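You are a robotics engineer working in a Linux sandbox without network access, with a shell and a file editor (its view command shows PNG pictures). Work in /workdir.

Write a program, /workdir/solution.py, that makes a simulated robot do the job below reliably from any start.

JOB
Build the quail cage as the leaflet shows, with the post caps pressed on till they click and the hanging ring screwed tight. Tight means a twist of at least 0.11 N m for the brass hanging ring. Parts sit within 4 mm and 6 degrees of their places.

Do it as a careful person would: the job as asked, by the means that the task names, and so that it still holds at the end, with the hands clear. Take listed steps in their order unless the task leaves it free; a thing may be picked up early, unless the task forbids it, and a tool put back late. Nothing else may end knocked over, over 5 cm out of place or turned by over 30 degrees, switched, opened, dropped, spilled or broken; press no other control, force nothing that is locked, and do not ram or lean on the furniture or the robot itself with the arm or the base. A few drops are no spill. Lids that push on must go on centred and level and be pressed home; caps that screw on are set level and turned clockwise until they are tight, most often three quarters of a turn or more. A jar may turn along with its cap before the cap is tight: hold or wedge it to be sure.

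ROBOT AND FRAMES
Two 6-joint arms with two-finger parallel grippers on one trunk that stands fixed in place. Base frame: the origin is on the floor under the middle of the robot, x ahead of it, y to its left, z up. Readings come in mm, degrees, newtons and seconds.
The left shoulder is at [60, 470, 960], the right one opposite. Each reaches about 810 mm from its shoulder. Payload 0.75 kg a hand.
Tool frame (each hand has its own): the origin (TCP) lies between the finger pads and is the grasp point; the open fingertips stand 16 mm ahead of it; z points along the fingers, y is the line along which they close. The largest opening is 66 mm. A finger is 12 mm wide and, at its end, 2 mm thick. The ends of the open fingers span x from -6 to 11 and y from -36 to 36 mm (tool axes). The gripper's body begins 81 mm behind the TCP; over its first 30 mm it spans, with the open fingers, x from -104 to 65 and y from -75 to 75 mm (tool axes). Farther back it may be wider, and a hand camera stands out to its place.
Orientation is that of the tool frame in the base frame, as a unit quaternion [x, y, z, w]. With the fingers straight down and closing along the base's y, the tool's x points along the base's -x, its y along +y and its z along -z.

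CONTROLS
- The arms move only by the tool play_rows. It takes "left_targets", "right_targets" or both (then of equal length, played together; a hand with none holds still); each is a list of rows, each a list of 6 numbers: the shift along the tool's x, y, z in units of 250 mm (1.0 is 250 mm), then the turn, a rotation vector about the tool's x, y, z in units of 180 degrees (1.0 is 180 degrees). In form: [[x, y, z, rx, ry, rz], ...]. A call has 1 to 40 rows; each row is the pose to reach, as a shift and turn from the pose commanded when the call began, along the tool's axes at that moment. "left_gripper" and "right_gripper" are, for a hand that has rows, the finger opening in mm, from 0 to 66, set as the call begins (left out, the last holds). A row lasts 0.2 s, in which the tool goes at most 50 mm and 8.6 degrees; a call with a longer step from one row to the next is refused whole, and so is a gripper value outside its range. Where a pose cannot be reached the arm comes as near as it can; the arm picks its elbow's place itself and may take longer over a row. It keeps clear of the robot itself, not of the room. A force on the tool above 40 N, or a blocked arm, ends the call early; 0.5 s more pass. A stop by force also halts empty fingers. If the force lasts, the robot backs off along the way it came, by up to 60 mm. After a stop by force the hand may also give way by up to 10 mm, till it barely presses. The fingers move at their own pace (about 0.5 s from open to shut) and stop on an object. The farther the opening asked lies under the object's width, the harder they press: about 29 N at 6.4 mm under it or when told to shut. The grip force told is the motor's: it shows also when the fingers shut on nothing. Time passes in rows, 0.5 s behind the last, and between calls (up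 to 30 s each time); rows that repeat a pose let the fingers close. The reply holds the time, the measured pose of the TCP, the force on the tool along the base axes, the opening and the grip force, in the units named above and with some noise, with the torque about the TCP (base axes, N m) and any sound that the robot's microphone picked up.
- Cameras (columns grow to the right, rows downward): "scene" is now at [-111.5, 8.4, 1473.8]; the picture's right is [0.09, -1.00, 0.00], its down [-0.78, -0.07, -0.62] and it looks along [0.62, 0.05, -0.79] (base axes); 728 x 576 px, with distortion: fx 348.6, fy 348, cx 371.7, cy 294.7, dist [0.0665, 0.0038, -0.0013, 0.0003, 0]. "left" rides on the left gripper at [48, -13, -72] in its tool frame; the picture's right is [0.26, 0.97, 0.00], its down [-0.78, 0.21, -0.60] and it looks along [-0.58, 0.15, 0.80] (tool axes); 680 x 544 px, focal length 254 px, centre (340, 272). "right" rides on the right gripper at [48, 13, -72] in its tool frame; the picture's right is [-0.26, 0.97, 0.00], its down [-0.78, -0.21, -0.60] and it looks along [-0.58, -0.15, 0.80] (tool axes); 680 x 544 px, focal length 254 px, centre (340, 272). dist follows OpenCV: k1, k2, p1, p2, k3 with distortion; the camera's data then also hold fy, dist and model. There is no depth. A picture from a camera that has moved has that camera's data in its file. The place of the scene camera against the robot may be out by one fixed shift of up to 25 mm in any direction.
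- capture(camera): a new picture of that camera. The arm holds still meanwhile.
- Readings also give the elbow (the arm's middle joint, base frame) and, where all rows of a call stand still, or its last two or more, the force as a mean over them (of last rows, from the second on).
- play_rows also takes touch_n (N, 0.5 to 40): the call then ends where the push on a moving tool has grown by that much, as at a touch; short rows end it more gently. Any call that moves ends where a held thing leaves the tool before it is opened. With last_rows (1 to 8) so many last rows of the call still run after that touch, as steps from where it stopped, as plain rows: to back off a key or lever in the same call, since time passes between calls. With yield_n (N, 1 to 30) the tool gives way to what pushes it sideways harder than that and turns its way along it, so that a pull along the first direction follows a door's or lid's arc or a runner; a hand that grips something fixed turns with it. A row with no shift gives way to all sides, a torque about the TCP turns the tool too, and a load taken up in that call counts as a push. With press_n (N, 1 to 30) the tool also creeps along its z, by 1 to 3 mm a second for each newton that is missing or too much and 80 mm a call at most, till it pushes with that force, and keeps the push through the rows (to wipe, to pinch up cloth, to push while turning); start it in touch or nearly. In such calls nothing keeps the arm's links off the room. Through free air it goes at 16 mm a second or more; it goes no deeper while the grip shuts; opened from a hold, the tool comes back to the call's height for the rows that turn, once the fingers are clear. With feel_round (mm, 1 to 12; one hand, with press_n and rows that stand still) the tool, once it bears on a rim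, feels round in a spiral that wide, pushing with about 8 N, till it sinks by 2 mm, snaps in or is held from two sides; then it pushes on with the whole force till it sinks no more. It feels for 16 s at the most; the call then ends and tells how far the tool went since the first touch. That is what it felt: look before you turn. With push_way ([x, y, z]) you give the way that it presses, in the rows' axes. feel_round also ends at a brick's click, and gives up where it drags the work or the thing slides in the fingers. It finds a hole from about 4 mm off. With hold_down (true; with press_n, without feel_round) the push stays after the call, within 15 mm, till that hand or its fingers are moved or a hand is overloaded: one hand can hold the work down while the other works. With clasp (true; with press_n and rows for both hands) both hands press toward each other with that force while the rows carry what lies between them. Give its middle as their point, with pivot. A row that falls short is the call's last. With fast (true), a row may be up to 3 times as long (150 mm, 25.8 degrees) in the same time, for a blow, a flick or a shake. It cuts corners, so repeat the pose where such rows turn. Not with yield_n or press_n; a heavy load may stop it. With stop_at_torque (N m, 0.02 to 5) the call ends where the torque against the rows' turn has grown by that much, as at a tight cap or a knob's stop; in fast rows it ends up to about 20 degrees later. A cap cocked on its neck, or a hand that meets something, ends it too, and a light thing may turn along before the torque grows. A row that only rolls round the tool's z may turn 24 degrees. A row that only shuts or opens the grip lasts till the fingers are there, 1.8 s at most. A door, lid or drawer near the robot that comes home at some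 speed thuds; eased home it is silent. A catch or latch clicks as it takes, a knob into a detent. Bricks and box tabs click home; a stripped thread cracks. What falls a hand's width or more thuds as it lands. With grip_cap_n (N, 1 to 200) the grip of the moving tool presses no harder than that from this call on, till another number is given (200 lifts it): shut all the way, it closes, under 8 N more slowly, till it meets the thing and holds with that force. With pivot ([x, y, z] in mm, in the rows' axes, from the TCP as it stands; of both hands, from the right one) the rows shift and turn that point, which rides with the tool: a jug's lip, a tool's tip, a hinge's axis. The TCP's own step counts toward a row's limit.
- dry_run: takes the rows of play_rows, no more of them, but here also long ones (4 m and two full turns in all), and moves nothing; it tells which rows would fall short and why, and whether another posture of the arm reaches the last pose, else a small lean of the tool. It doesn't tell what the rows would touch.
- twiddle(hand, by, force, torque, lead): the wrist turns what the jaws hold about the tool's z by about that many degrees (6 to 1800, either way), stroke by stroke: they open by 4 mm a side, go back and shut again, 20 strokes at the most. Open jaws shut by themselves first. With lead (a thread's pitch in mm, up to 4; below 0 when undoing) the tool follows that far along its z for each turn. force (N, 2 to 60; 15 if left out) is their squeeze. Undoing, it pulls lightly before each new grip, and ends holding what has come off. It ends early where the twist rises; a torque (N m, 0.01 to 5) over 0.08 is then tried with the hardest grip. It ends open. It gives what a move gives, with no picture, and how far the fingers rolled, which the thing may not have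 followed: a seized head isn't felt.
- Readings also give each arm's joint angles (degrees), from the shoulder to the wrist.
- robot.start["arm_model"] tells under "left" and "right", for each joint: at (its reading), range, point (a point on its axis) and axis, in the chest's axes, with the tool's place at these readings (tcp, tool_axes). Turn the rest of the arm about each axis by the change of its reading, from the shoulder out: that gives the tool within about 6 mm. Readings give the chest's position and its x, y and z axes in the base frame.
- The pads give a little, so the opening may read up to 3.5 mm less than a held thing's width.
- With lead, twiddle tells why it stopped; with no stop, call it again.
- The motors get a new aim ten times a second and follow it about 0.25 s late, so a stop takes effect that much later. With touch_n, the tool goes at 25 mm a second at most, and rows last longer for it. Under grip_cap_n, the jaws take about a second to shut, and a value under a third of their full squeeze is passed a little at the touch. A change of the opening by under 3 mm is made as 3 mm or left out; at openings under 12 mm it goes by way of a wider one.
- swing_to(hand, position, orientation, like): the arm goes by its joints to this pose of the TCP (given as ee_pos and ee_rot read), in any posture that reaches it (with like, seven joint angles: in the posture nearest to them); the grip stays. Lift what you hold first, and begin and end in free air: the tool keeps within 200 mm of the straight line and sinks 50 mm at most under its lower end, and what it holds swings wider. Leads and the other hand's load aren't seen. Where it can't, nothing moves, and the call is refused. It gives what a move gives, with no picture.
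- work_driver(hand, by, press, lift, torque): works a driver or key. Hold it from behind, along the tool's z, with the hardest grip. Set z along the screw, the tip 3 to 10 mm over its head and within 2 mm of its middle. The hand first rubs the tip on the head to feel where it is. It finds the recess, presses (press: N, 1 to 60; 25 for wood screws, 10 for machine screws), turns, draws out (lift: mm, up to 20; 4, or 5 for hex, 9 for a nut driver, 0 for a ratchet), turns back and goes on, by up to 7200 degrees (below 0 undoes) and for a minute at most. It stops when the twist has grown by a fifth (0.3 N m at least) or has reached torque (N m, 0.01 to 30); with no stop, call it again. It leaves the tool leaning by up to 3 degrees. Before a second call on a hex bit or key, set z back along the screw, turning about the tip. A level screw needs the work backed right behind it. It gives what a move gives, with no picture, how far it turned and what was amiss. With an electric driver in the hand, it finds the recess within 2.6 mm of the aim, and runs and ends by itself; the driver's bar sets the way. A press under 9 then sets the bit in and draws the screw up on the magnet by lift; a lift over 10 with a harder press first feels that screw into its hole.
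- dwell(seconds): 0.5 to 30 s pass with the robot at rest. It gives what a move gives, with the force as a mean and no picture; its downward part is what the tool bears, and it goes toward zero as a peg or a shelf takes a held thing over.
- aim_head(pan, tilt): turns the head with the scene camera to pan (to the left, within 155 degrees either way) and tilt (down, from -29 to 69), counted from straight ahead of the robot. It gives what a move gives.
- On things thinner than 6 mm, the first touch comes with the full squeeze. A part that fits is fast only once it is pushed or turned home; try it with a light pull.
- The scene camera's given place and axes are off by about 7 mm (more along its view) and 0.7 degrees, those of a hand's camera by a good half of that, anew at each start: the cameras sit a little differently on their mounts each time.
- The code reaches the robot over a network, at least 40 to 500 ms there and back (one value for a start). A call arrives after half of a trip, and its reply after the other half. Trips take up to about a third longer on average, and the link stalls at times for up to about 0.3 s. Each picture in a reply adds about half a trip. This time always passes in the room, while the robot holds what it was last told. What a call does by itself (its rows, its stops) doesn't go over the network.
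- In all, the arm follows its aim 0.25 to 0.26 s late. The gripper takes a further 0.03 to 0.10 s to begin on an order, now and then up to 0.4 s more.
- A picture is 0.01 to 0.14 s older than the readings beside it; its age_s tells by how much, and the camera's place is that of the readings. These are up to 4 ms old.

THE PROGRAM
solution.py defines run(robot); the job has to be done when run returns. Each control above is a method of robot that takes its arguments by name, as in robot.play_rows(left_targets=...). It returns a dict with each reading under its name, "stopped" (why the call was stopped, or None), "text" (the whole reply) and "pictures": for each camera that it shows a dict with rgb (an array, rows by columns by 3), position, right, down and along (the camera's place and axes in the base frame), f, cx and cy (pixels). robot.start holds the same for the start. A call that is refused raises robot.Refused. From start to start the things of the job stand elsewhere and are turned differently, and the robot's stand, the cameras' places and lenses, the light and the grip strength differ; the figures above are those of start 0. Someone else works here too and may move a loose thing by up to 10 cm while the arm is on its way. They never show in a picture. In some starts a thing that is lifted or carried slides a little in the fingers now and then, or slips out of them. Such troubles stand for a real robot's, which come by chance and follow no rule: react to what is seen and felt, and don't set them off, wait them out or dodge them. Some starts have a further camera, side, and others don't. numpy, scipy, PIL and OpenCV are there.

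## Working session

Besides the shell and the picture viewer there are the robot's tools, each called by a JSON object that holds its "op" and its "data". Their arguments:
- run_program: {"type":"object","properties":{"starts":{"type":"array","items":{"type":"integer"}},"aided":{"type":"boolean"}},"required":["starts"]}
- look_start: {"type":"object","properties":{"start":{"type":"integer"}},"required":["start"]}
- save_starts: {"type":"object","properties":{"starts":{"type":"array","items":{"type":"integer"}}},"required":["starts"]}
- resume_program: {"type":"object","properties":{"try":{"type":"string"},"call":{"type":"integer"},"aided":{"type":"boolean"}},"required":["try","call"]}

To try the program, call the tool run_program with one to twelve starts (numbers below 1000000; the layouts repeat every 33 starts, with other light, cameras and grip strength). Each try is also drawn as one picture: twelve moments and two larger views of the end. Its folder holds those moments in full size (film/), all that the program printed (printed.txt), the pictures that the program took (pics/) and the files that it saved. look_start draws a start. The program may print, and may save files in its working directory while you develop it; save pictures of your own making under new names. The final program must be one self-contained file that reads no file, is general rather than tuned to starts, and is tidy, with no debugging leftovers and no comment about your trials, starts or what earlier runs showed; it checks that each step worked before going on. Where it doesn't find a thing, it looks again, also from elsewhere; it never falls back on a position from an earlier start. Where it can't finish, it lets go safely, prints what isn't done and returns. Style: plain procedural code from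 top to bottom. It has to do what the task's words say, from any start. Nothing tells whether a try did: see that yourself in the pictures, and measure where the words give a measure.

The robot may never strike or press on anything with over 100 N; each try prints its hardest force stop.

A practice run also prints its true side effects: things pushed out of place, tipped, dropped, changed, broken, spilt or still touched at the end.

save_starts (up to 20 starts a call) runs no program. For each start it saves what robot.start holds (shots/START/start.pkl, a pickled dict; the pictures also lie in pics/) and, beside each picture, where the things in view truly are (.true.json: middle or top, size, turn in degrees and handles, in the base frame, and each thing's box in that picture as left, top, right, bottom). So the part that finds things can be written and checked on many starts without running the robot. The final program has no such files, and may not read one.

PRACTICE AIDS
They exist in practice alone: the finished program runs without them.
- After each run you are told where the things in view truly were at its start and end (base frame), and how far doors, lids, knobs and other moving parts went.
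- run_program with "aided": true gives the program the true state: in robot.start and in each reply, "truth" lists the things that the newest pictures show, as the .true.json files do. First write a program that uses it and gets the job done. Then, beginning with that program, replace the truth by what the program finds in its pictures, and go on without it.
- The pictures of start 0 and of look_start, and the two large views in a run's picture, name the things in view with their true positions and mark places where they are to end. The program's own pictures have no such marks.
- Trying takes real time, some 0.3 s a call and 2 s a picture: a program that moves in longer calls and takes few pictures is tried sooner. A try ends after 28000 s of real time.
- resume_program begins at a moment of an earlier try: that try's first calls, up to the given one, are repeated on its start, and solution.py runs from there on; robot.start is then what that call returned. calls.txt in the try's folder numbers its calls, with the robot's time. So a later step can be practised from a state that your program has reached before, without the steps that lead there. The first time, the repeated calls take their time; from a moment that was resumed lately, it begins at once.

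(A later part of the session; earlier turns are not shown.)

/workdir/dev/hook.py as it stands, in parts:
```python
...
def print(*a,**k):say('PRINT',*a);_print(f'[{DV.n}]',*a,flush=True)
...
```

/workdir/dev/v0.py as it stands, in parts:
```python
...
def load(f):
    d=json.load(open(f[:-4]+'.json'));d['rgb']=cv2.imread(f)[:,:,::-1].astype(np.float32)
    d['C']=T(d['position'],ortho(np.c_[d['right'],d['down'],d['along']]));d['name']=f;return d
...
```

```bash
cd /workdir; python3 - <<'E'
import pickle,numpy as np,glob
np.set_printoptions(precision=1,suppress=True,linewidth=200)
L=pickle.load(open('runs/014_start0/log.pkl','rb'))
for n,h,b,q,aim,way,free,held,want,F,T in L:
    if h=='right' and (305<=n<=325): print(n,b[0],'->',q,'q-aim',q-aim,F)
for d in sorted(glob.glob('runs/014_*')):
    L=pickle.load(open(d+'/log.pkl','rb'));bad={'left':0,'right':0}
    for n,h,b,q,aim,way,free,held,want,F,T in L:
        e=np.abs((q-aim)/[1,1,1.5,1.6,1.6,1.3]).max()>1.7
        if free and e and not bad[h]: print(d[5:],n,h,b[0],'->',q,'q-aim',q-aim)
        if free: bad[h]=e
E
sed -n '318,323p' runs/014_start0/calls.txt
```

```text
305 [ 47.7  45.9  52.9  14.8  67.  -47.7] -> [ 47.7  46.5  52.8  14.8  67.4 -48.1] q-aim [-0.2  0.3 -0.2 -0.3  0.  -0. ] [5.0, 5.7, 6.0]
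306 [ 47.7  46.5  52.8  14.8  67.4 -48.1] -> [ 47.7  47.   52.9  14.9  67.  -48.2] q-aim [-0.2  0.6 -0.5 -0.3  0.8 -0.1] [-1.7, -1.8, 2.6]
307 [ 47.7  47.   52.9  14.9  67.  -48.2] -> [ 47.7  46.9  53.6  15.   66.  -48.1] q-aim [-0.2  3.  -0.2 -0.2  0.4 -0. ] [14.0, 13.5, -2.3]
308 [ 47.7  46.9  53.6  15.   66.  -48.1] -> [ 47.8  47.2  53.7  15.   65.7 -48.4] q-aim [-0.2  0.4 -0.4 -0.2  0.6  0.1] [-9.4, -11.6, 5.3]
309 [ 47.8  47.2  53.7  15.   65.7 -48.4] -> [ 47.8  47.2  53.8  15.   65.5 -48.4] q-aim [ 0.2  0.5 -0.6 -0.4  0.7  0.1] [1.3, 1.5, 9.3]
310 [ 47.8  47.2  53.8  15.   65.5 -48.4] -> [ 47.7  47.2  53.8  15.5  64.9 -48.4] q-aim [ 0.1  0.2 -0.8  0.1  0.5  0.1] [5.9, 6.1, 11.5]
311 [ 47.7  47.2  53.8  15.5  64.9 -48.4] -> [ 47.7  47.2  53.8  15.6  64.7 -48.6] q-aim [-0.2  0.1 -1.   0.3  0.6  0.2] [0.6, 0.4, 12.2]
312 [ 47.7  47.2  53.8  15.6  64.7 -48.6] -> [ 47.9  47.1  54.1  15.6  64.1 -48.7] q-aim [-0.  -0.1 -0.9  0.3  0.4  0.1] [10.3, 12.3, 15.8]
313 [ 47.9  47.1  54.1  15.6  64.1 -48.7] -> [ 47.8  47.   54.5  15.9  63.5 -49. ] q-aim [ 0.2 -0.5 -0.7  0.4  0.1 -0.2] [1.4, 2.2, 13.5]
314 [ 47.8  47.   54.5  15.9  63.5 -49. ] -> [ 47.8  46.9  54.7  16.   63.3 -49. ] q-aim [ 0.2 -0.7 -0.7  0.6  0.2 -0.2] [9.2, 10.1, 19.0]
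316 [ 47.8  46.9  54.7  16.   63.1 -49.1] -> [ 46.3  38.5  62.9  17.5  60.8 -51.6] q-aim [-0.2 -0.3  6.4  1.5 -6.1 -2.8] [12.8, 14.9, -1.5]
319 [ 46.2  38.6  62.8  17.5  60.8 -51.6] -> [ 45.   40.3  69.8 -39.5  44.   67.8] q-aim [-0.2 -1.3  3.9 -1.3 -4.1  3.2] [1.3, 1.1, 4.3]
322 [ 44.9  40.4  70.1 -39.6  43.7  67.8] -> [ 44.3  43.8  67.9 -40.6  41.8  68.4] q-aim [-0.3 -1.4  5.5 -2.4 -5.4  4.6] [-13.3, -12.9, -0.3]
324 [ 44.2  43.8  67.9 -40.6  41.8  68.3] -> [ 44.1  45.6  65.3 -40.1  43.6  67.9] q-aim [-0.3 -1.3  5.  -2.1 -4.6  4. ] [-13.6, -13.0, 0.0]
325 [ 44.1  45.6  65.3 -40.1  43.6  67.9] -> [ 44.1  45.9  64.7 -39.4  43.9  67.2] q-aim [-0.4 -1.1  4.7 -1.7 -4.6  3.6] [-14.1, -13.8, 1.1]
014_start0 2 left [27.4  0.6 98.5 -0.2 81.6 27.3] -> [27.4  0.1 93.8 -0.1 86.6 27.3] q-aim [ 0.   2.   0.7  0.  -0.3  0. ]
014_start0 37 left [ -5.6  30.7 107.    0.1  42.3 -36.4] -> [ -5.7  24.6 106.    0.1  49.3 -36.1] q-aim [ 0.2  2.2  0.4 -0.3  0.1  0.1]
014_start0 56 left [ -5.1  44.7  79.1   0.3  57.1 114.2] -> [ -5.1  40.   78.    0.9  63.  113.9] q-aim [ 0.1  2.9  0.5  0.2 -0.  -0.2]
014_start0 78 left [ -4.4  41.   91.4 -24.5  49.  102.2] -> [ -2.8  35.6  91.4 -22.8  54.2 101.1] q-aim [-0.2  2.6  0.5 -0.  -0.3  0. ]
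014_start0 89 left [43.5 46.1 77.  -6.4 41.6 18.5] -> [43.9 39.2 80.4 -6.2 44.5 18.5] q-aim [-0.2  2.7 -0.  -0.1 -0.3 -0.1]
014_start0 99 left [43.3 46.9 74.  -1.9 50.9  7.4] -> [43.6 41.4 74.9 -1.8 55.5  7.6] q-aim [-0.   3.1 -0.7 -0.2  0.3 -0.1]
014_start0 117 left [ 56.3  45.   77.8  -0.2  57.4 148.1] -> [ 56.3  40.3  76.9  -0.3  63.1 148.2] q-aim [-0.1  2.8  0.4 -0.   0.  -0.3]
014_start0 120 right [25.1 52.3 42.2 22.2 64.5 75.5] -> [67.8 26.4 87.9  7.6 36.4 51.9] q-aim [-0.2  2.7 -0.8 -0.   1.   0.3]
014_start0 144 left [ 49.8  33.8  97.1   1.3  48.8 110.1] -> [ 49.5  28.5  96.2   1.3  55.  109.7] q-aim [-0.   2.5  0.6  0.2 -0.1 -0.4]
014_start0 166 left [52.5 46.7 67.5 -0.3 67.4 -6.5] -> [52.6 46.7 67.6 -0.3 67.3 -6.5] q-aim [-0.2  3.1 -0.4  0.   0.4 -0.1]
014_start0 175 left [52.6 48.5 68.  -0.2 65.3 -6.5] -> [52.6 44.4 66.4 -0.3 70.9 -6.5] q-aim [-0.2  2.8  0.7 -0.2 -0.1 -0.1]
014_start0 205 left [59.7 40.7 83.4 -1.3 56.2 16.5] -> [59.9 35.7 82.6 -1.2 61.7 16.6] q-aim [-0.1  2.4  1.  -0.1 -0.4  0.2]
014_start0 218 left [ 51.3  44.6  63.   34.4  45.2 -58.3] -> [ 51.4  44.5  63.3  34.5  45.6 -58.3] q-aim [-0.1  3.1 -0.3 -0.4  0.2  0.1]
014_start0 221 left [ 52.1  47.4  60.2  34.2  44.9 -57.5] -> [ 52.   47.2  60.4  34.1  45.5 -57.5] q-aim [ 0.1  3.1 -0.4 -0.4  0.6  0.2]
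014_start0 233 left [ 23.9  18.7 105.   49.1  50.3 -95.7] -> [ 23.7  18.7 105.1  49.   50.5 -95.8] q-aim [ 0.2  2.4 -0.6 -0.7 -0.1  0.4]
014_start0 246 left [  23.8   20.8  106.5   54.    47.6 -101.6] -> [ 19.9  15.1 107.7  50.3  52.7 -99.2] q-aim [ 0.2  2.  -0.1 -0.3 -0.5  0. ]
014_start0 269 right [ 68.8  47.4  55.7  21.4  42.4 -34.6] -> [ 68.7  47.4  56.   21.5  41.7 -34.7] q-aim [ 0.1  3.3 -0.5 -0.4  0.9  0.3]
014_start0 272 right [ 68.8  47.4  56.1  21.2  41.3 -34.7] -> [ 68.8  47.4  56.   21.4  41.8 -34.8] q-aim [ 0.1  3.3 -0.6 -0.5  0.5  0.2]
014_start0 280 right [ 68.7  48.6  57.5  22.8  38.8 -36.3] -> [ 67.5  39.9  66.9  24.4  38.4 -38.6] q-aim [ 0.   3.  -0.2  0.   0.4 -0.2]
014_start0 297 right [ 48.3  46.8  45.9  13.7  74.1 -45.6] -> [ 47.8  46.3  51.   14.3  69.3 -47.6] q-aim [ 0.1  3.3 -1.  -0.5  1.2  0.2]
014_start0 302 right [ 47.6  46.3  52.4  15.   67.8 -48.1] -> [ 47.6  46.3  51.8  14.7  68.2 -47.7] q-aim [-0.3  3.3  0.3 -0.1  0.2 -0.2]
014_start0 316 right [ 47.8  46.9  54.7  16.   63.1 -49.1] -> [ 46.3  38.5  62.9  17.5  60.8 -51.6] q-aim [-0.2 -0.3  6.4  1.5 -6.1 -2.8]
014_start12 2 left [51.1 12.8 82.8 -0.  85.4 50.9] -> [51.1 12.5 77.4  0.  91.3 50.9] q-aim [0.  2.3 0.5 0.  0.2 0. ]
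014_start12 26 left [60.  38.3 87.6  0.8 52.9 96.3] -> [60.  38.1 87.9  0.8 52.2 96.5] q-aim [ 0.1  2.7 -0.3  0.1  0.5 -0.2]
014_start12 54 left [  1.6  25.  118.7   0.3  34.7   8.2] -> [  1.6  18.2 117.9   0.6  41.9   8. ] q-aim [-0.2  2.1  0.7  0.1 -0.3 -0. ]
014_start12 74 left [  0.8  49.2  75.  -18.8  56.6 107.6] -> [  2.2  44.4  74.6 -17.8  61.5 107.1] q-aim [-0.2  2.7  0.8  0.2 -0.5  0.1]
014_start12 80 left [ 48.2  54.3  59.7 -21.   49.6  62.9] -> [ 48.2  54.   59.9 -21.2  49.4  63. ] q-aim [ 0.3  3.   0.1 -0.   0.3  0.2]
014_start12 86 left [ 51.   53.9  63.2 -24.6  50.8  76.1] -> [ 52.7  47.9  66.6 -24.6  53.6  76.7] q-aim [-0.1  3.2 -0.4 -0.4 -0.2  0.2]
014_start12 100 left [ 48.4  31.3 105.4  10.1  36.2 -41.7] -> [ 47.9  24.9 106.1   9.2  42.  -40.9] q-aim [ 0.2  2.3  0.1 -0.1 -0.4  0. ]
014_start12 121 right [63.9 50.1 61.4 -3.1 53.7 20.2] -> [63.9 49.6 61.3 -3.6 53.8 20.8] q-aim [ 0.2  2.9  0.7 -0.3  0.   0.2]
014_start12 140 right [63.8 52.1 61.  -2.9 52.5 20. ] -> [64.3 46.4 62.3 -2.9 56.4 20.3] q-aim [ 0.1  3.1 -1.1 -0.3  0.6  0.3]
014_start15 39 left [-10.4  25.6 118.    1.5  34.5  22.2] -> [-10.5  18.8 117.2   1.5  41.8  22.3] q-aim [ 0.1  2.1  0.8 -0.3 -0.2  0.5]
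014_start15 57 right [62.9 43.1 85.8 -2.3 40.   7.7] -> [63.1 36.5 88.5 -2.  43.7  7.7] q-aim [-0.1  2.7  0.  -0.2 -0.3  0.3]
014_start15 75 left [-12.7  45.4  79.5   1.1  53.7 110.2] -> [-12.5  45.2  79.1   0.5  53.7 110.4] q-aim [-0.1  2.9  0.7  0.2  0.2 -0.2]
014_start15 79 left [-12.6  46.1  79.3   0.5  52.6 110.7] -> [-12.6  40.8  79.3   0.9  57.7 110.3] q-aim [-0.2  2.6  1.1  0.1 -0.5 -0.1]
014_start15 90 left [ 42.9  48.9  70.8 -12.2  45.9  49.2] -> [ 43.7  42.6  73.8 -11.7  49.   48.8] q-aim [-0.2  2.9 -0.1  0.1 -0.3 -0.1]
014_start15 95 left [ 32.7  54.2  55.8   9.6  64.8 -67.8] -> [ 32.7  54.2  55.7   9.6  64.8 -67.5] q-aim [ 0.3  3.3 -0.5 -0.4  0.2  0.3]
014_start15 108 left [ 49.   31.7 104.2  10.3  36.  -44.7] -> [ 48.6  25.2 104.8   9.   41.8 -43.4] q-aim [ 0.3  2.3 -0.1 -0.5 -0.3  0.6]
014_start15 127 left [55.8 39.8 79.7  2.8 58.7 -1.5] -> [55.9 40.  79.9  2.6 58.  -1.4] q-aim [-0.1  3.2 -0.5  0.2  0.6 -0.5]
014_start15 138 left [55.9 41.7 80.6  2.5 55.1 -0.7] -> [55.8 37.2 78.9  2.3 61.2 -0.6] q-aim [ 0.2  3.   0.4 -0.1  0.1  0.3]
014_start15 152 left [-6.5 35.7 97.1  1.2 45.  41.1] -> [-6.5 35.3 97.4  1.7 45.2 40.7] q-aim [ 0.1  2.4  0.1  0.   0.  -0.2]
014_start15 174 left [ 54.5  30.8 102.1   2.8  46.9  42.2] -> [ 54.3  25.8 100.2   3.   54.1  42.2] q-aim [0.1 2.6 0.6 0.3 0.1 0.1]
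014_start15 194 left [47.9 34.1 91.1  0.4 53.5  7.2] -> [48.  34.  91.2  0.3 53.3  7.4] q-aim [-0.1  2.8 -0.3  0.1  0.4 -0.2]
014_start15 202 left [48.1 36.2 91.7  0.2 50.5  7.7] -> [48.2 31.1 90.7  0.2 56.1  7.8] q-aim [-0.1  2.5  1.   0.1 -0.6  0.1]
014_start15 207 right [ 86.3  40.6  59.8 -29.3  69.6 104.2] -> [ 80.7  36.   81.3 -62.   45.1 -36.2] q-aim [ 0.2  2.8 -0.1  0.1  0.4  0.1]
014_start15 216 left [ 54.   47.6  48.   21.1  57.9 -38.9] -> [ 27.9  14.2 101.2  35.2  51.9 -75.6] q-aim [ 0.   2.6 -0.4 -0.1  0.5  0. ]
014_start15 223 left [ 28.1  16.8 103.4  36.8  47.8 -78.5] -> [ 28.1  16.8 103.2  36.7  47.8 -78.6] q-aim [ 0.2  2.6  0.6 -0.4  0.1  0.2]
014_start15 233 left [ 27.9  18.7 104.8  39.   44.8 -81.5] -> [ 25.   13.2 104.7  36.5  50.8 -79.8] q-aim [ 0.2  2.3  0.7 -0.1 -0.2  0. ]
014_start15 244 right [ 54.9  33.   89.3 -50.5  43.4  90.7] -> [ 54.8  32.9  89.4 -50.2  44.1  90.2] q-aim [ 0.1  2.8 -0.2  0.4  0.2 -0.2]
014_start15 264 right [ 68.8  47.4  59.9  23.3  38.8 -33.5] -> [ 67.6  39.1  68.3  24.3  38.7 -35.4] q-aim [ 0.2  3.  -0.2 -0.5  0.1  0.2]
014_start15 275 right [ 44.1  47.1  56.5 -16.8  63.5  53.2] -> [ 44.1  46.8  56.2 -16.7  63.7  53. ] q-aim [ 0.2  3.   0.7  0.1  0.  -0.1]
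014_start15 284 right [ 49.2  46.6  46.7  10.4  75.1 -41.7] -> [ 48.4  44.3  55.4  12.2  66.5 -43.6] q-aim [ 0.2  3.2 -0.4 -0.4  0.8  0.4]
014_start15 297 right [ 48.4  45.3  58.3  12.9  62.8 -44.2] -> [ 47.4  40.3  59.3  12.8  66.9 -44.3] q-aim [ 0.3  2.9  0.3 -0.  -0.2  0.2]
014_start15 307 right [ 44.   50.5  56.5 -38.2  49.7  66.9] -> [ 43.7  50.   57.5 -38.   48.2  66.9] q-aim [ 0.2  2.8  0.8 -0.1 -0.3  0.2]
014_start15 325 right [ 82.   33.2  87.3 -47.7  61.7 107.3] -> [ 85.5  29.5  86.5 -45.7  67.2 106.1] q-aim [-0.   2.8  0.3  0.1 -0.  -0. ]
014_start15 329 left [ 38.5  40.7  62.2  37.9  91.3 -44.5] -> [ 3.8 16.4 99.2 24.  62.2 86.9] q-aim [ 0.1  2.2 -0.1  0.1  0.2 -0.1]
014_start15 340 left [ 6.1 17.  98.5 23.7 61.8 89.6] -> [ 39.6  23.6  58.3  17.9  82.  133.2] q-aim [-0.1  2.7 -0.2 -0.   0.5  0.2]
014_start15 363 left [ 40.3  28.8  83.9  19.9  52.9 125.1] -> [ 39.   24.2  83.3  19.3  58.4 125.4] q-aim [ 0.2  2.6  0.8  0.2 -0.2 -0.4]
014_start15 382 left [  66.6   34.1   40.8  -19.3   93.9 -113.4] -> [  65.8   33.1   47.6  -17.6   89.1 -112.7] q-aim [ 0.2  2.9 -0.1 -0.2  0.2  0.1]
014_start15 386 left [  65.7   33.4   47.2  -17.2   89.3 -112.7] -> [  65.6   33.3   47.2  -17.    89.5 -112.9] q-aim [ 0.2  2.9 -0.3  0.1  0.2  0.2]
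014_start15 421 left [ 12.2  41.9  53.6   1.5  82.4 -75.7] -> [ 63.   13.2  70.8   2.2  93.8 -22.5] q-aim [-0.1  2.2  0.  -0.1  0.1 -0.2]
014_start15 428 left [ 63.3  13.3  76.6   1.9  88.2 -23.6] -> [ 63.1  13.3  76.9   2.1  88.  -23.5] q-aim [ 0.1  2.4 -0.1  0.1  0.4 -0.3]
014_start15 458 left [ 20.7  16.4 126.5   3.8  36.7 111.4] -> [ 20.6  16.3 126.7   3.8  36.2 111.3] q-aim [ 0.2  2.  -0.3 -0.1  0.1 -0.1]
014_start15 481 left [ 47.   18.8 104.3   1.7  55.2  50.8] -> [ 46.9  14.8 100.9   1.9  62.6  50.3] q-aim [ 0.1  2.2  1.  -0.  -0.5 -0.1]
014_start15 491 left [ 16.3  18.4 114.    4.8  45.6 107.2] -> [ 16.3  18.3 114.2   5.   45.3 107. ] q-aim [ 0.2  2.1 -0.1 -0.   0.   0.3]
014_start15 514 left [ 45.7  17.  100.5   3.8  62.2  48.7] -> [45.5 13.8 95.9  3.6 70.2 48.7] q-aim [ 0.2  2.1  0.9 -0.  -0.2  0.1]
014_start15 532 right [ 66.8  38.6  46.5 -12.4  67.9  25.7] -> [ 67.   38.   50.4 -12.9  65.   26.9] q-aim [-0.   3.5  0.4  0.2  0.3 -0.1]
014_start15 555 left [ -0.1  55.2  57.9 -24.3  82.3 128.6] -> [ -1.3  54.9  62.2 -25.3  77.1 129. ] q-aim [ 0.2  2.9 -0.2  0.3  0.2 -0.1]
014_start15 569 left [18.  28.3 87.2 54.2 81.2 65.3] -> [18.1 28.2 87.7 53.9 80.7 65. ] q-aim [-0.1  2.5 -0.  -0.   0.2  0. ]
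014_start15 576 left [18.  29.6 88.9 53.9 79.1 62.4] -> [13.7 28.6 85.1 52.3 85.3 63.7] q-aim [ 0.2  2.3  1.2  0.1 -0.6 -0.3]
014_start15 602 left [38.7 22.6 77.1  1.6 78.6 71.1] -> [38.8 22.2 77.2  1.6 78.4 71.2] q-aim [-0.   2.4 -0.1 -0.1  0.2  0.1]
014_start15 630 left [38.6 21.7 74.9  1.5 81.2 71.1] -> [38.8 21.5 75.1  1.6 81.2 71.3] q-aim [-0.1  2.4  0.  -0.   0.1  0.1]
014_start15 649 left [16.5 33.  79.5 31.5 72.2 51.7] -> [-25.6   9.8  94.4  30.5  44.  118.5] q-aim [-0.   2.3 -0.1  0.2  0.6 -0.4]
014_start15 660 right [ 42.3  43.9  39.1  18.1  75.7 119.7] -> [ 51.7  11.8 121.5 -14.9  71.7  99.1] q-aim [-0.1  1.9  0.1  0.8  0.2 -0.4]
014_start15 664 left [-15.6  28.2  93.   73.9  44.2  52. ] -> [  1.7   3.6 111.5   2.5  46.7 135.2] q-aim [-0.1  1.9 -0.2  0.3 -0.1 -0.6]
014_start15 670 left [ 61.5  33.2  65.1  29.1  59.7 108.5] -> [ 20.4  -1.2 113.2  20.5  45.8 123.8] q-aim [-0.   1.9 -0.1  0.3  0.4 -0.4]
014_start18 14 left [ 42.9  17.7  90.1 -17.   76.8 -83.1] -> [ 50.8 -10.7 123.7 -29.4  79.1 -70.5] q-aim [-0.1  1.8 -0.4  0.6  0.1 -0.2]
014_start18 35 right [  28.4   28.2  111.5   -1.5   42.2 -121.8] -> [  28.3   21.9  110.9   -1.4   49.3 -122. ] q-aim [-0.1  2.1  0.7  0.1 -0.3 -0.2]
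014_start18 56 left [  7.6  29.2 110.2   3.1  42.4  -1.4] -> [  7.8  23.  109.2   2.8  49.2  -1.2] q-aim [-0.   2.5  0.4 -0.1 -0.2  0.1]
014_start18 68 left [ 45.8  21.  115.1   4.   45.4  20.5] -> [ 47.3  17.4 121.3   3.9  42.3  22.4] q-aim [-0.3  2.3 -0.1 -0.1  0.2 -0.1]
014_start18 74 left [ 47.5  23.2 121.9   4.3  35.8  21.9] -> [ 47.4  16.  121.2   4.2  43.5  21.9] q-aim [ 0.1  2.2  0.5  0.1 -0.2 -0.2]
014_start18 93 left [ 10.4  42.5  93.1 -39.1  48.8 104.9] -> [ 13.3  36.8  94.7 -36.   53.4 103.5] q-aim [-0.1  2.6  0.1  0.2 -0.3  0.1]
014_start18 104 right [43.6 58.5 59.6 -2.1 23.7  1.9] -> [43.7 48.6 72.2 -1.8 20.5  1.5] q-aim [ 0.   3.  -0.2  0.7  0.5 -0.8]
014_start18 114 right [43.5 59.  55.4  3.  35.5 -8.8] -> [43.5 49.7 65.8  3.  34.  -8.6] q-aim [ 0.2  3.2 -0.6 -0.4  0.6  0.8]
014_start18 124 right [ 43.5  56.8  59.9   6.4  34.1 -14. ] -> [ 43.2  47.7  69.9   7.1  32.7 -14.9] q-aim [ 0.2  3.  -0.2  0.   0.2  0.1]
014_start18 134 right [ 43.6  55.5  62.3   8.3  33.4 -17.8] -> [ 43.1  46.6  72.1   9.   32.5 -18.9] q-aim [ 0.   2.9 -0.1  0.   0.2 -0.1]
014_start18 145 right [47.9 52.8 63.4 -6.2 51.5 17.7] -> [48.2 46.1 67.3 -6.2 54.1 17.3] q-aim [-0.1  2.9 -0.4  0.1 -0.   0.2]
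014_start18 171 left [  46.1   65.1   43.    36.    81.9 -104.8] -> [  43.8   62.7   40.    35.4   87.5 -103.7] q-aim [ 0.2  3.   1.1 -0.2 -0.6  0. ]
014_start18 189 left [58.6 40.9 84.8  3.7 55.5 63.5] -> [58.5 36.1 83.7  3.7 61.5 63.5] q-aim [ 0.1  2.8  0.5  0.1 -0.  -0.1]
014_start18 220 right [ 56.2  50.1  68.   10.5  42.7 -26.6] -> [ 55.6  42.6  73.7  10.7  44.4 -27. ] q-aim [ 0.2  2.8  0.   0.  -0.1  0. ]
014_start18 253 left [60.6 45.9 72.5  3.7 64.  20.7] -> [60.8 41.5 71.1  3.5 69.7 20.8] q-aim [-0.1  2.6  1.  -0.  -0.3 -0.1]
014_start18 262 left [ 47.7  23.1 121.7   3.6  37.4  38. ] -> [ 47.6  23.1 121.7   3.9  36.8  37.5] q-aim [ 0.1  2.2 -0.1 -0.   0.3  0.2]
014_start18 273 left [56.2 33.2 92.1  4.2 57.3 31. ] -> [56.  33.2 92.3  4.3 57.9 31. ] q-aim [ 0.   2.7 -0.2  0.2  0.3 -0.2]
014_start18 282 left [56.2 35.6 92.3  4.2 54.8 31.2] -> [56.2 30.9 90.7  4.2 61.3 31.3] q-aim [ 0.1  2.8  0.4 -0.   0.2  0. ]
014_start18 296 right [  17.2   25.1  119.1   83.6   59.2 -137.9] -> [  17.1   24.9  119.1   84.    58.9 -138. ] q-aim [-0.   2.1  0.6 -0.4  0.2  0.3]
014_start18 306 right [ 49.2  55.2  51.4  64.   43.2 -83.2] -> [ 49.1  55.   52.2  64.   42.8 -83.5] q-aim [-0.2  3.2 -0.2 -0.5  0.4  0.2]
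< truncated lines 112-349 >
....2 -0.2]
014_start7 69 left [ 31.2  54.2  62.4  12.9  42.3 -29.2] -> [ 30.4  46.5  69.   13.4  43.3 -29.8] q-aim [ 0.1  3.1 -0.1  0.1 -0.2  0. ]
014_start7 79 left [ 33.6  54.9  59.3   2.9  50.9 -10. ] -> [ 33.4  47.6  64.5   3.2  52.5 -11.3] q-aim [ 0.1  2.9  0.2 -0.  -0.5 -0.1]
014_start7 89 left [35.2 52.1 65.  -0.4 47.9  1.6] -> [35.3 45.2 69.4 -0.4 50.   0.7] q-aim [-0.1  2.9  0.1 -0.1 -0.5  0.1]
014_start7 99 left [ 40.7  53.4  62.3 -13.9  54.6  48.7] -> [ 41.7  47.5  65.1 -14.   57.8  50.5] q-aim [ 0.   3.2 -0.3 -0.3 -0.1 -0.1]
014_start7 104 left [ 30.8  59.7  45.1   7.2  73.  -68.7] -> [ 30.7  59.6  45.3   7.3  73.8 -68.7] q-aim [ 0.1  3.3 -0.2 -0.3  0.1  0.2]
014_start7 126 left [  44.2   54.    60.4    4.9   73.2 -139.8] -> [  43.9   51.2   57.     4.7   79.9 -139.7] q-aim [ 0.2  3.2  0.4 -0.1 -0.  -0.2]
014_start7 150 right [62.6 52.2 59.3 -2.4 45.   5. ] -> [62.7 52.2 59.5 -2.3 44.8  4.7] q-aim [-0.1  3.2 -0.5  0.1  0.7 -0. ]
014_start7 160 right [62.7 54.1 60.  -2.2 42.6  4.8] -> [62.9 45.8 67.4 -2.8 42.7  5.4] q-aim [-0.1  2.7  0.1 -0.3 -0.2  0.4]
014_start7 179 right [ 77.   46.2  75.5 -61.7  41.9 129.3] -> [ 52.5  25.3 102.2  49.3  14.9 137.6] q-aim [ 0.1  2.4  0.   0.4  0.2 -0.5]
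014_start7 185 left [ 42.8  43.4  73.4  -0.6  65.2 -34.1] -> [ 42.7  43.4  73.5  -0.4  64.8 -34.3] q-aim [ 0.1  3.1 -0.8 -0.2  0.9  0.4]
014_start7 196 left [ 42.9  43.4  74.1  -0.5  64.3 -34.3] -> [ 42.5  43.3  74.3   0.4  64.2 -35.1] q-aim [ 0.2  3.3 -0.4 -0.3  0.7  0.1]
014_start7 213 left [ 42.7  43.5  73.5  -0.3  65.  -34.3] -> [ 43.   43.5  73.7  -0.5  64.7 -34. ] q-aim [ 0.   3.2 -0.3 -0.1  0.3  0.2]
014_start7 222 left [ 42.7  45.4  74.1  -0.2  62.6 -34.2] -> [ 42.7  41.1  72.7  -0.2  68.  -34.2] q-aim [-0.1  2.9  0.7 -0.1 -0.4 -0. ]
014_start7 226 right [ 74.4  40.   72.6 -33.8  46.   81. ] -> [ 74.8  30.4  82.7 -27.4  58.5  51.1] q-aim [-0.3  2.6 -0.2  0.2 -0.2  0.1]
014_start7 244 left [  48.9   52.4   56.    -1.    72.2 -117.7] -> [  49.    51.9   57.8   -1.4   70.5 -118. ] q-aim [-0.1  3.1  0.  -0.   0.   0.2]
014_start7 253 left [  48.9   53.4   58.3   -1.4   68.2 -117.5] -> [  48.9   49.3   57.4   -1.4   73.1 -117.5] q-aim [-0.1  3.1  0.8 -0.1 -0.4 -0. ]
014_start7 266 left [ 45.1  50.2  61.   66.2  41.9 -86.5] -> [  16.1   30.7   93.4   69.4   65.5 -116. ] q-aim [ 0.2  2.6 -0.1 -0.1 -0.5 -0.1]
014_start7 296 left [  15.6   34.7   93.8   73.2   65.6 -121.6] -> [  15.5   34.6   94.    73.3   65.5 -121.5] q-aim [ 0.1  2.7 -0.2 -0.4  0.1  0.2]
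014_start7 309 left [  15.6   37.3   94.4   76.1   65.  -124.2] -> [  10.6   33.6   96.4   72.9   69.2 -123.8] q-aim [ 0.2  2.5  0.   0.1 -0.6 -0.5]
014_start7 330 right [ 64.5  53.1  45.   21.6  46.  -35.7] -> [ 64.5  52.8  46.   21.8  45.  -36. ] q-aim [-0.2  3.3 -0.3 -0.1  0.4  0. ]
014_start7 341 right [ 64.5  54.   48.5  23.5  41.4 -38.3] -> [ 63.4  44.5  59.9  25.4  39.7 -41.2] q-aim [ 0.2  2.9  0.  -0.2  0.   0. ]
014_start7 356 right [ 42.1  49.2  48.2 -21.6  61.9  46.3] -> [ 42.3  44.3  53.1  24.2  62.8 -55.6] q-aim [-0.1  3.  -0.2 -0.6  0.1  0.2]
014_start7 364 right [ 42.1  45.6  55.8  25.   59.1 -57.4] -> [ 42.1  45.6  55.8  25.   59.  -57.4] q-aim [-0.2  3.2 -0.3 -0.2  0.4  0.2]
014_start7 373 right [ 42.2  46.8  57.5  25.9  56.5 -58.6] -> [ 40.5  40.5  61.1  25.9  59.1 -59.3] q-aim [ 0.2  2.9 -0.2 -0.2 -0.2 -0.1]
014_start7 401 right [ 79.4  38.9  81.3 -55.2  65.7 106.4] -> [ 83.4  35.6  81.3 -53.1  70.7 105.4] q-aim [-0.2  2.7  0.5  0.4 -0.2 -0.3]
014_start7 420 left [  63.9   36.2   40.3  -27.4   88.7 -121.3] -> [  64.    34.6   49.   -27.7   82.7 -118. ] q-aim [-0.2  3.  -0.1  0.3  0.2 -0.2]
014_start7 441 left [  63.8   37.8   70.1  -31.8   61.8 -105. ] -> [  66.2   33.5   70.2  -31.3   66.8 -105.1] q-aim [-0.   3.1  0.4 -0.   0.1  0.2]
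014_start7 465 left [ 5.2 54.3 30.1 19.4 89.6 95.9] -> [ 50.5   7.4  81.5  13.6  77.9 137.1] q-aim [-0.1  2.3  0.1 -0.   0.3  0.1]
014_start7 471 right [ 43.7  38.9  39.6  42.7  83.4 135.3] -> [ 67.1   4.7  84.4  -4.5  59.9 107.2] q-aim [-0.3  2.1 -0.   0.3  0.  -0.3]
014_start7 478 left [ 52.5   8.   85.7  11.1  72.6 137.3] -> [ 52.6   8.1  85.3  10.9  72.6 137.4] q-aim [-0.   2.5  0.3 -0.   0.3 -0.2]
014_start7 508 left [ 56.8  24.4  88.2  -1.   68.2 -35.1] -> [ 57.   21.5  84.   -0.9  75.3 -34.9] q-aim [ 0.1  2.5  0.8 -0.2 -0.4  0.1]
014_start7 518 left [ 11.6  43.3  57.3   1.6  80.3 102.1] -> [ 11.7  43.2  57.2   1.4  79.9 102.1] q-aim [-0.1  3.1  0.6  0.2 -0.   0.1]
014_start7 526 left [ 11.8  41.9  53.9   1.7  84.7 102.2] -> [ 40.9  20.2  60.2   0.2 101.7  39.5] q-aim [-0.1  2.3  0.5  0.1 -0.2  0.1]
014_start7 565 left [ 38.1  38.6  46.4   8.4  89.8 126.1] -> [ 37.1  36.6  54.7  10.9  81.5 124.1] q-aim [ 0.2  2.9 -0.  -0.3  0.1  0.3]
014_start7 570 left [ 36.9  36.7  55.3  11.5  81.3 123.9] -> [ 36.9  36.7  55.4  11.4  81.2 123.7] q-aim [-0.1  3.  -0.   0.   0.2  0.1]
014_start7 599 left [ 37.7  38.4  41.6  15.   89.6 126.5] -> [ 37.3  37.7  48.   15.4  84.4 124.7] q-aim [ 0.2  3.2 -0.7 -0.4  0.7  0.1]
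014_start7 616 left [ 37.2  39.9  63.7  16.9  66.9 119.7] -> [ 35.9  35.6  62.7  16.5  72.1 120. ] q-aim [ 0.1  2.8  0.8 -0.  -0.4 -0.1]
014_start7 635 right [59.6 36.3 53.7 -0.8 52.6 -0.2] -> [59.4 36.  56.3 -0.4 49.9 -1.5] q-aim [ 0.1  3.6 -0.6  0.2  0.9  0.2]
014_start7 649 right [59.5 35.4 56.7 -0.6 49.7 -2.1] -> [59.1 33.4 61.   0.5 46.2 -4.1] q-aim [ 0.2  3.6 -0.4 -0.3  1.   0.5]
014_start7 663 right [60.  35.7 57.2 -2.  47.8 -0.4] -> [60.1 35.7 57.1 -2.2 48.  -0.2] q-aim [-0.2  3.7  0.6  0.3  0.4 -0.4]
014_start7 702 left [ 23.2  19.2  98.9  50.1  44.9 -84.4] -> [ 19.7  13.3 100.9  48.2  49.8 -83.7] q-aim [ 0.1  2.5 -0.2  0.1 -0.2 -0.5]
014_start7 709 left [ 35.8  35.4  56.   -0.7  90.  -83.7] -> [ 35.8  35.2  56.5  -0.3  89.6 -83.7] q-aim [ 0.1  3.  -0.3 -0.1  0.5  0.3]
014_start7 725 left [ 35.9  35.4  53.5  -0.6  92.5 -83.9] -> [ 35.8  35.   56.6  -0.5  89.5 -83.7] q-aim [ 0.1  3.  -0.4 -0.3  0.7 -0. ]
014_start7 754 left [ 35.8  35.2  49.3  -0.5  96.4 -84. ] -> [ 35.8  34.5  54.   -0.6  92.2 -84. ] q-aim [ 0.1  2.6  0.2 -0.1  0.   0. ]
014_start7 758 left [ 35.6  35.5  56.3  -0.1  89.6 -84.2] -> [ 35.6  35.5  56.5  -0.1  89.6 -84.2] q-aim [-0.1  3.  -0.1 -0.1  0.3 -0.2]
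014_start9 2 left [40.3  6.7 89.6  0.  84.6 40.2] -> [40.3  6.5 86.   0.  88.6 40.2] q-aim [-0.   2.2  0.8 -0.  -0.1  0. ]
014_start9 12 left [  63.6   27.1   79.6  -10.8   61.  -107.4] -> [   8.2   -0.9  119.9  -15.9   45.2 -134.3] q-aim [ 0.4  1.9 -0.4  0.1  0.4  0.1]
014_start9 20 right [  64.1   32.6   74.9   -2.2   31.6 -147.3] -> [ 62.7  26.7  85.8 -17.6  79.7  66.1] q-aim [ 0.1  2.4 -0.3  0.5 -0.1 -0.6]
014_start9 29 right [  64.    43.5   81.6   -2.4   52.9 -105.8] -> [  64.2   43.1   81.8   -2.8   52.2 -105. ] q-aim [-0.1  2.5  0.3 -0.2 -0.  -0. ]
014_start9 34 right [  64.1   39.6   81.7   -2.5   56.1 -105.7] -> [  62.4   29.9   99.7   -4.1   47.3 -106.4] q-aim [-0.   2.7 -0.3  0.2  0.3 -0.3]
014_start9 40 right [  62.6   34.3  100.4   -4.3   41.8 -105.6] -> [  62.8   28.3   99.9   -4.3   48.  -105.6] q-aim [-0.   2.2  0.7 -0.4 -0.1  0.1]
014_start9 58 left [ -9.   26.1 116.6   6.1  39.  -22.5] -> [ -8.9  19.6 115.7   6.3  46.6 -22.5] q-aim [-0.1  2.4  0.5 -0.1 -0.  -0.2]
014_start9 76 right [ 71.9  45.5  90.6 -61.   24.4  85.7] -> [ 74.   37.9  96.9 -58.6  26.4  84.9] q-aim [-0.2  2.6 -0.3  0.7 -0.  -0.6]
014_start9 100 left [ -1.2  48.1  83.8 -36.9  59.1 117.9] -> [  2.   43.5  83.8 -34.5  64.1 116.9] q-aim [-0.1  2.7  0.8 -0.  -0.2  0.3]
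014_start9 118 left [  56.6   35.8   95.3    6.1   50.6 -121.8] -> [  56.5   30.5   94.7    6.3   56.6 -122.3] q-aim [ 0.1  2.5  1.  -0.1 -0.5 -0. ]
014_start9 131 left [65.5 52.  57.   8.  60.9 -8.6] -> [72.  31.5 76.8 -2.9 55.  19.5] q-aim [-0.   2.8 -0.1 -0.   0.4  0. ]
014_start9 140 left [65.5 54.1 59.7  8.  56.3 -8.6] -> [65.5 53.8 60.3  8.2 55.4 -8.8] q-aim [ 0.1  2.9 -0.  -0.2  0.4  0.1]
014_start9 170 left [ 47.2  35.3  94.3   9.7  40.8 -12.9] -> [ 46.9  29.   95.7   9.4  45.8 -12.7] q-aim [ 0.1  2.6 -0.2  0.1 -0.  -0.2]
014_start9 180 left [ -9.   26.2 116.    5.9  39.6  22.8] -> [ -9.2  26.1 116.2   5.9  39.4  23. ] q-aim [ 0.2  2.3 -0.2 -0.1  0.2 -0. ]
014_start9 192 left [58.  37.5 84.4  4.6 59.5 16.3] -> [58.  37.6 84.5  4.9 59.7 16.2] q-aim [ 0.   2.9 -0.3 -0.1  0.  -0. ]
014_start9 202 left [58.  39.6 85.1  5.  56.9 16.2] -> [58.1 34.7 84.3  4.9 62.7 16.3] q-aim [-0.   2.5  1.  -0.1 -0.3  0.1]
014_start9 220 left [ 53.   27.9 101.9   6.   52.8  -4.5] -> [ 53.3  27.7 102.9   5.3  50.4  -3.3] q-aim [-0.1  2.6 -0.2  0.3  0.2 -0.3]
014_start9 230 left [ 53.2  30.  103.2   5.4  47.9  -3.6] -> [ 53.1  24.6 101.9   5.1  54.9  -3.5] q-aim [-0.2  2.6  0.4 -0.1  0.2 -0.1]
014_start9 246 left [ 51.4  49.1  45.5  25.6  63.3 -41.9] -> [ 25.7  15.7  98.1  37.9  57.  -77.1] q-aim [ 0.3  2.6 -0.7 -0.7  0.6  0.6]
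014_start9 253 left [ 25.9  18.3 100.8  40.4  52.9 -80.6] -> [ 25.8  18.  101.1  40.7  52.8 -81. ] q-aim [ 0.3  2.3 -0.  -0.3  0.2  0.4]
014_start9 262 left [ 25.9  20.1 102.   42.   50.3 -83.1] -> [ 23.1  14.8 101.7  39.7  56.4 -81.3] q-aim [ 0.2  2.3  0.6 -0.2 -0.   0.3]
014_start9 265 right [ 82.1  46.3  65.7 -54.2  43.5 130.3] -> [ 59.1  26.4  93.5 -50.8  45.4  84.5] q-aim [ 0.   2.4 -0.5 -0.2  0.1 -0.2]
014_start9 285 right [ 70.7  45.6  61.1  20.   35.  -38.4] -> [ 70.5  45.4  60.9  20.4  35.2 -38.9] q-aim [ 0.2  3.   0.5 -0.6  0.2  0.1]
014_start9 296 right [ 70.5  45.3  62.   21.1  33.5 -39.8] -> [ 70.5  45.   62.   21.4  33.6 -40.2] q-aim [ 0.2  2.9 -0.1 -0.8  0.2  0.1]
014_start9 298 right [ 70.5  45.3  62.2  21.7  33.6 -40.7] -> [ 70.6  44.9  62.3  21.1  33.6 -39.9] q-aim [-0.   2.7  0.1 -0.8  0.1  0.2]
014_start9 311 right [ 70.5  47.7  63.4  23.4  29.7 -42.9] -> [ 69.4  39.2  72.3  24.7  29.2 -45.1] q-aim [ 0.2  2.8 -0.5 -1.   0.   0.4]
014_start9 321 right [ 45.5  43.6  59.3 -17.9  60.8  46.2] -> [ 45.5  43.3  59.7 -18.3  60.3  46.3] q-aim [ 0.2  2.8 -1.  -0.2  0.8 -0.4]
014_start9 333 right [ 59.4  46.4  50.8 -19.9  70.7  57.7] -> [ 59.5  45.9  52.4 -20.4  69.7  58.7] q-aim [ 0.1  2.5  0.2 -0.3 -0.   0.1]
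014_start9 341 right [ 59.5  47.1  53.8 -20.6  67.4  59.1] -> [ 60.7  43.5  52.4 -20.4  72.4  59. ] q-aim [-0.2  2.9  0.  -0.2  0.2  0.1]
014_start9 353 right [ 42.9  52.8  48.  -25.6  55.9  46.8] -> [ 42.7  52.8  47.8 -25.2  55.7  46.1] q-aim [ 0.2  3.3 -1.   0.1  0.8 -0.4]
014_start9 376 right [ 80.4  32.6  84.5 -37.   59.1  90.9] -> [ 82.9  28.4  83.4 -35.4  64.7  89.7] q-aim [-0.3  2.1  0.8 -0.1 -0.2 -0. ]
014_start9 379 left [ 37.2  16.7 108.   55.   56.2 122.9] -> [  9.9  42.8  51.9   5.5  85.4 102.5] q-aim [ 0.1  2.9  0.1  0.1  0.  -0. ]
014_start9 391 left [ 10.5  46.4  45.5   5.3  89.6 102.7] -> [43.9 11.6 72.7  6.2 98.7 46.8] q-aim [-0.1  2.5 -0.4 -0.   0.3  0.3]
014_start9 417 left [ 44.6  16.5 101.9   5.4  63.1  47.6] -> [44.5 13.1 97.5  5.4 71.  47.7] q-aim [-0.1  2.6  0.4  0.1  0.1 -0.1]
014_start9 421 right [  93.    31.2   83.2  -83.9   51.9 -121. ] -> [  64.4   17.8   75.3  -10.7   53.7 -151.3] q-aim [ 0.4  2.3  0.4 -0.7  0.2  0.1]
014_start9 427 left [ 3.4 33.  81.4 28.2 67.  85.9] -> [ 3.7 32.4 81.6 28.2 66.5 85.9] q-aim [-0.1  2.6 -0.  -0.   0.1 -0. ]
014_start9 433 left [ 3.3 29.4 78.4 27.  72.9 89.1] -> [ 37.7  25.3  55.2  22.   87.7 131.2] q-aim [ 0.1  2.5 -0.1 -0.3  0.1  0.6]
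014_start9 439 left [ 37.6  25.6  60.9  21.6  82.9 129.7] -> [ 37.9  25.7  61.   21.2  82.6 130.2] q-aim [-0.   2.9 -0.2 -0.1  0.2  0.2]
014_start9 459 left [ 38.1  30.9  81.9  24.4  57.3 122. ] -> [ 36.6  26.   81.6  23.8  62.6 122.4] q-aim [ 0.2  2.6  0.9 -0.  -0.2 -0.1]
014_start9 473 left [ 25.2  32.7  85.  -21.4  80.7 -53.3] -> [ 25.3  32.5  84.8 -21.2  80.7 -53.3] q-aim [-0.1  2.7  0.4  0.2  0.3  0. ]
014_start9 481 left [  65.7   31.3   47.6  -21.    91.2 -114.3] -> [  66.4   29.6   55.5  -22.    85.7 -110.6] q-aim [-0.2  3.3 -1.3  0.4  1.1 -0.5]
014_start9 501 right [38.  25.9 69.7 31.4 81.  82.8] -> [ 87.5  11.3  73.1 -18.4  75.   43.5] q-aim [ 0.   2.2 -0.1 -0.1  0.2  0.1]
014_start9 514 left [ 61.5  14.6  84.3   4.5  82.7 -24.7] -> [ 61.   14.4  87.9   5.5  78.3 -26.9] q-aim [ 0.2  2.5 -1.  -0.2  1.1  0.4]
014_start9 518 left [ 61.   15.1  88.4   5.3  77.7 -26.8] -> [ 60.9  15.1  87.8   5.2  78.4 -26.9] q-aim [ 0.2  2.7  0.3 -0.1  0.3  0.4]
014_start9 533 left [ 61.   22.8  98.8   5.2  59.7 -26.6] -> [ 61.1  18.8  95.3   5.2  67.1 -26.3] q-aim [-0.   2.6  0.3 -0.   0.1  0.2]
014_start9 553 left [ 60.1  14.5  83.8   5.8  84.1 -26.5] -> [ 60.3  14.7  83.8   5.7  83.7 -26.4] q-aim [-0.1  2.7 -0.6  0.2  0.7 -0. ]
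014_start9 570 left [ 60.4  20.8  95.9   5.8  65.5 -26.6] -> [ 60.4  17.8  91.3   5.8  73.2 -26.4] q-aim [ 0.3  2.9  0.1 -0.1  0.3 -0. ]
014_start9 581 right [ 14.5  51.   64.   12.   34.6 -30.4] -> [ 14.5  50.9  64.   11.8  34.5 -30.2] q-aim [ 0.3  2.8 -0.5 -0.5  0.7  0.3]
014_start9 591 right [65.3 34.1 54.9 -4.  58.9  0.2] -> [65.1 33.2 58.6 -3.7 55.2 -1.5] q-aim [ 0.4  3.1 -0.3 -0.5  0.6  0.2]
014_start9 602 right [65.  32.8 58.7 -3.7 55.1 -1.6] -> [65.1 32.5 59.6 -3.8 54.5 -1.4] q-aim [ 0.   3.1  0.  -0.5  0.5 -0. ]
014_start9 618 right [65.  31.2 63.6 -3.8 48.  -1.3] -> [65.2 31.3 63.3 -4.  48.5 -1. ] q-aim [ 0.1  3.4  0.2 -0.4  0.7 -0.1]
014_start9 628 right [65.3 31.7 62.4 -4.7 49.5 -0.6] -> [65.3 31.8 60.8 -4.8 50.8 -0.9] q-aim [-0.1  3.3 -0.3 -0.3  0.8 -0.3]
014_start9 649 left [ -0.   48.8  83.5 -39.7  61.1 119.9] -> [ -0.1  48.4  83.6 -40.4  60.5 120.3] q-aim [ 0.2  2.9 -0.3  0.2  0.4 -0. ]
014_start9 671 left [ 17.8  15.8 104.   64.4  60.2  78.5] -> [ 18.5  15.5 103.7  63.   59.6  80.4] q-aim [ 0.   2.4  0.4 -0.4  0.1  0.3]
014_start9 683 right [ 67.5  43.1  40.7 -16.2  49.  150.5] -> [ 51.3  25.5  86.3  78.3  16.  122.8] q-aim [ 0.2  2.3 -0.3 -1.   0.3  0.4]
014_start9 691 left [ 16.9  16.5 103.7  63.8  61.   78.6] -> [ 17.   16.5 103.7  64.3  61.   78.3] q-aim [-0.2  2.6  0.5 -0.5  0.3  0.2]
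014_start9 701 left [ 17.   16.6 103.6  64.4  60.9  78.4] -> [ 17.1  16.3 103.8  64.6  60.7  77.9] q-aim [ 0.1  2.5 -0.5 -0.5  0.   0.3]
014_start9 713 left [ 17.1  16.2 104.4  64.6  60.4  78.1] -> [ 17.6  15.3 104.9  64.4  60.1  78.4] q-aim [ 0.1  2.3 -0.1 -0.  -0.1  0.1]
014_start9 721 left [ 17.7  17.3 106.   65.8  58.8  75.6] -> [ 12.8  12.8 106.1  62.7  64.2  77.1] q-aim [ 0.2  2.1  0.7  0.  -0.5 -0. ]
014_start9 730 left [36.3 23.4 75.3  5.6 82.7 83. ] -> [36.4 23.2 75.5  5.7 82.6 83.5] q-aim [-0.1  2.6 -0.4  0.1  0.3  0. ]
014_start9 742 left [36.4 23.5 75.5  5.6 82.3 83.5] -> [36.5 23.3 76.   5.7 82.1 83.6] q-aim [-0.2  2.7 -0.1  0.1  0.2 -0.1]
014_start9 774 left [36.6 23.3 75.8  5.8 82.6 83.8] -> [36.5 22.8 76.2  5.8 82.2 83.9] q-aim [ 0.3  2.4 -0.   0.   0.3  0.1]
014_start9 792 left [36.5 23.4 75.6  5.9 82.5 83.7] -> [36.8 23.  76.   5.5 82.4 83.7] q-aim [ 0.   2.5 -0.2  0.   0.3  0. ]
014_start9 827 left [36.4 23.4 75.8  5.8 82.5 83.5] -> [36.5 23.3 75.9  5.8 82.6 83.6] q-aim [-0.2  2.8 -0.2 -0.   0.4 -0.4]
318 520.0 s capture
319 524.9 s play_rows
320 528.6 s play_rows
321 528.8 s capture
322 530.8 s play_rows
323 531.0 s capture
```

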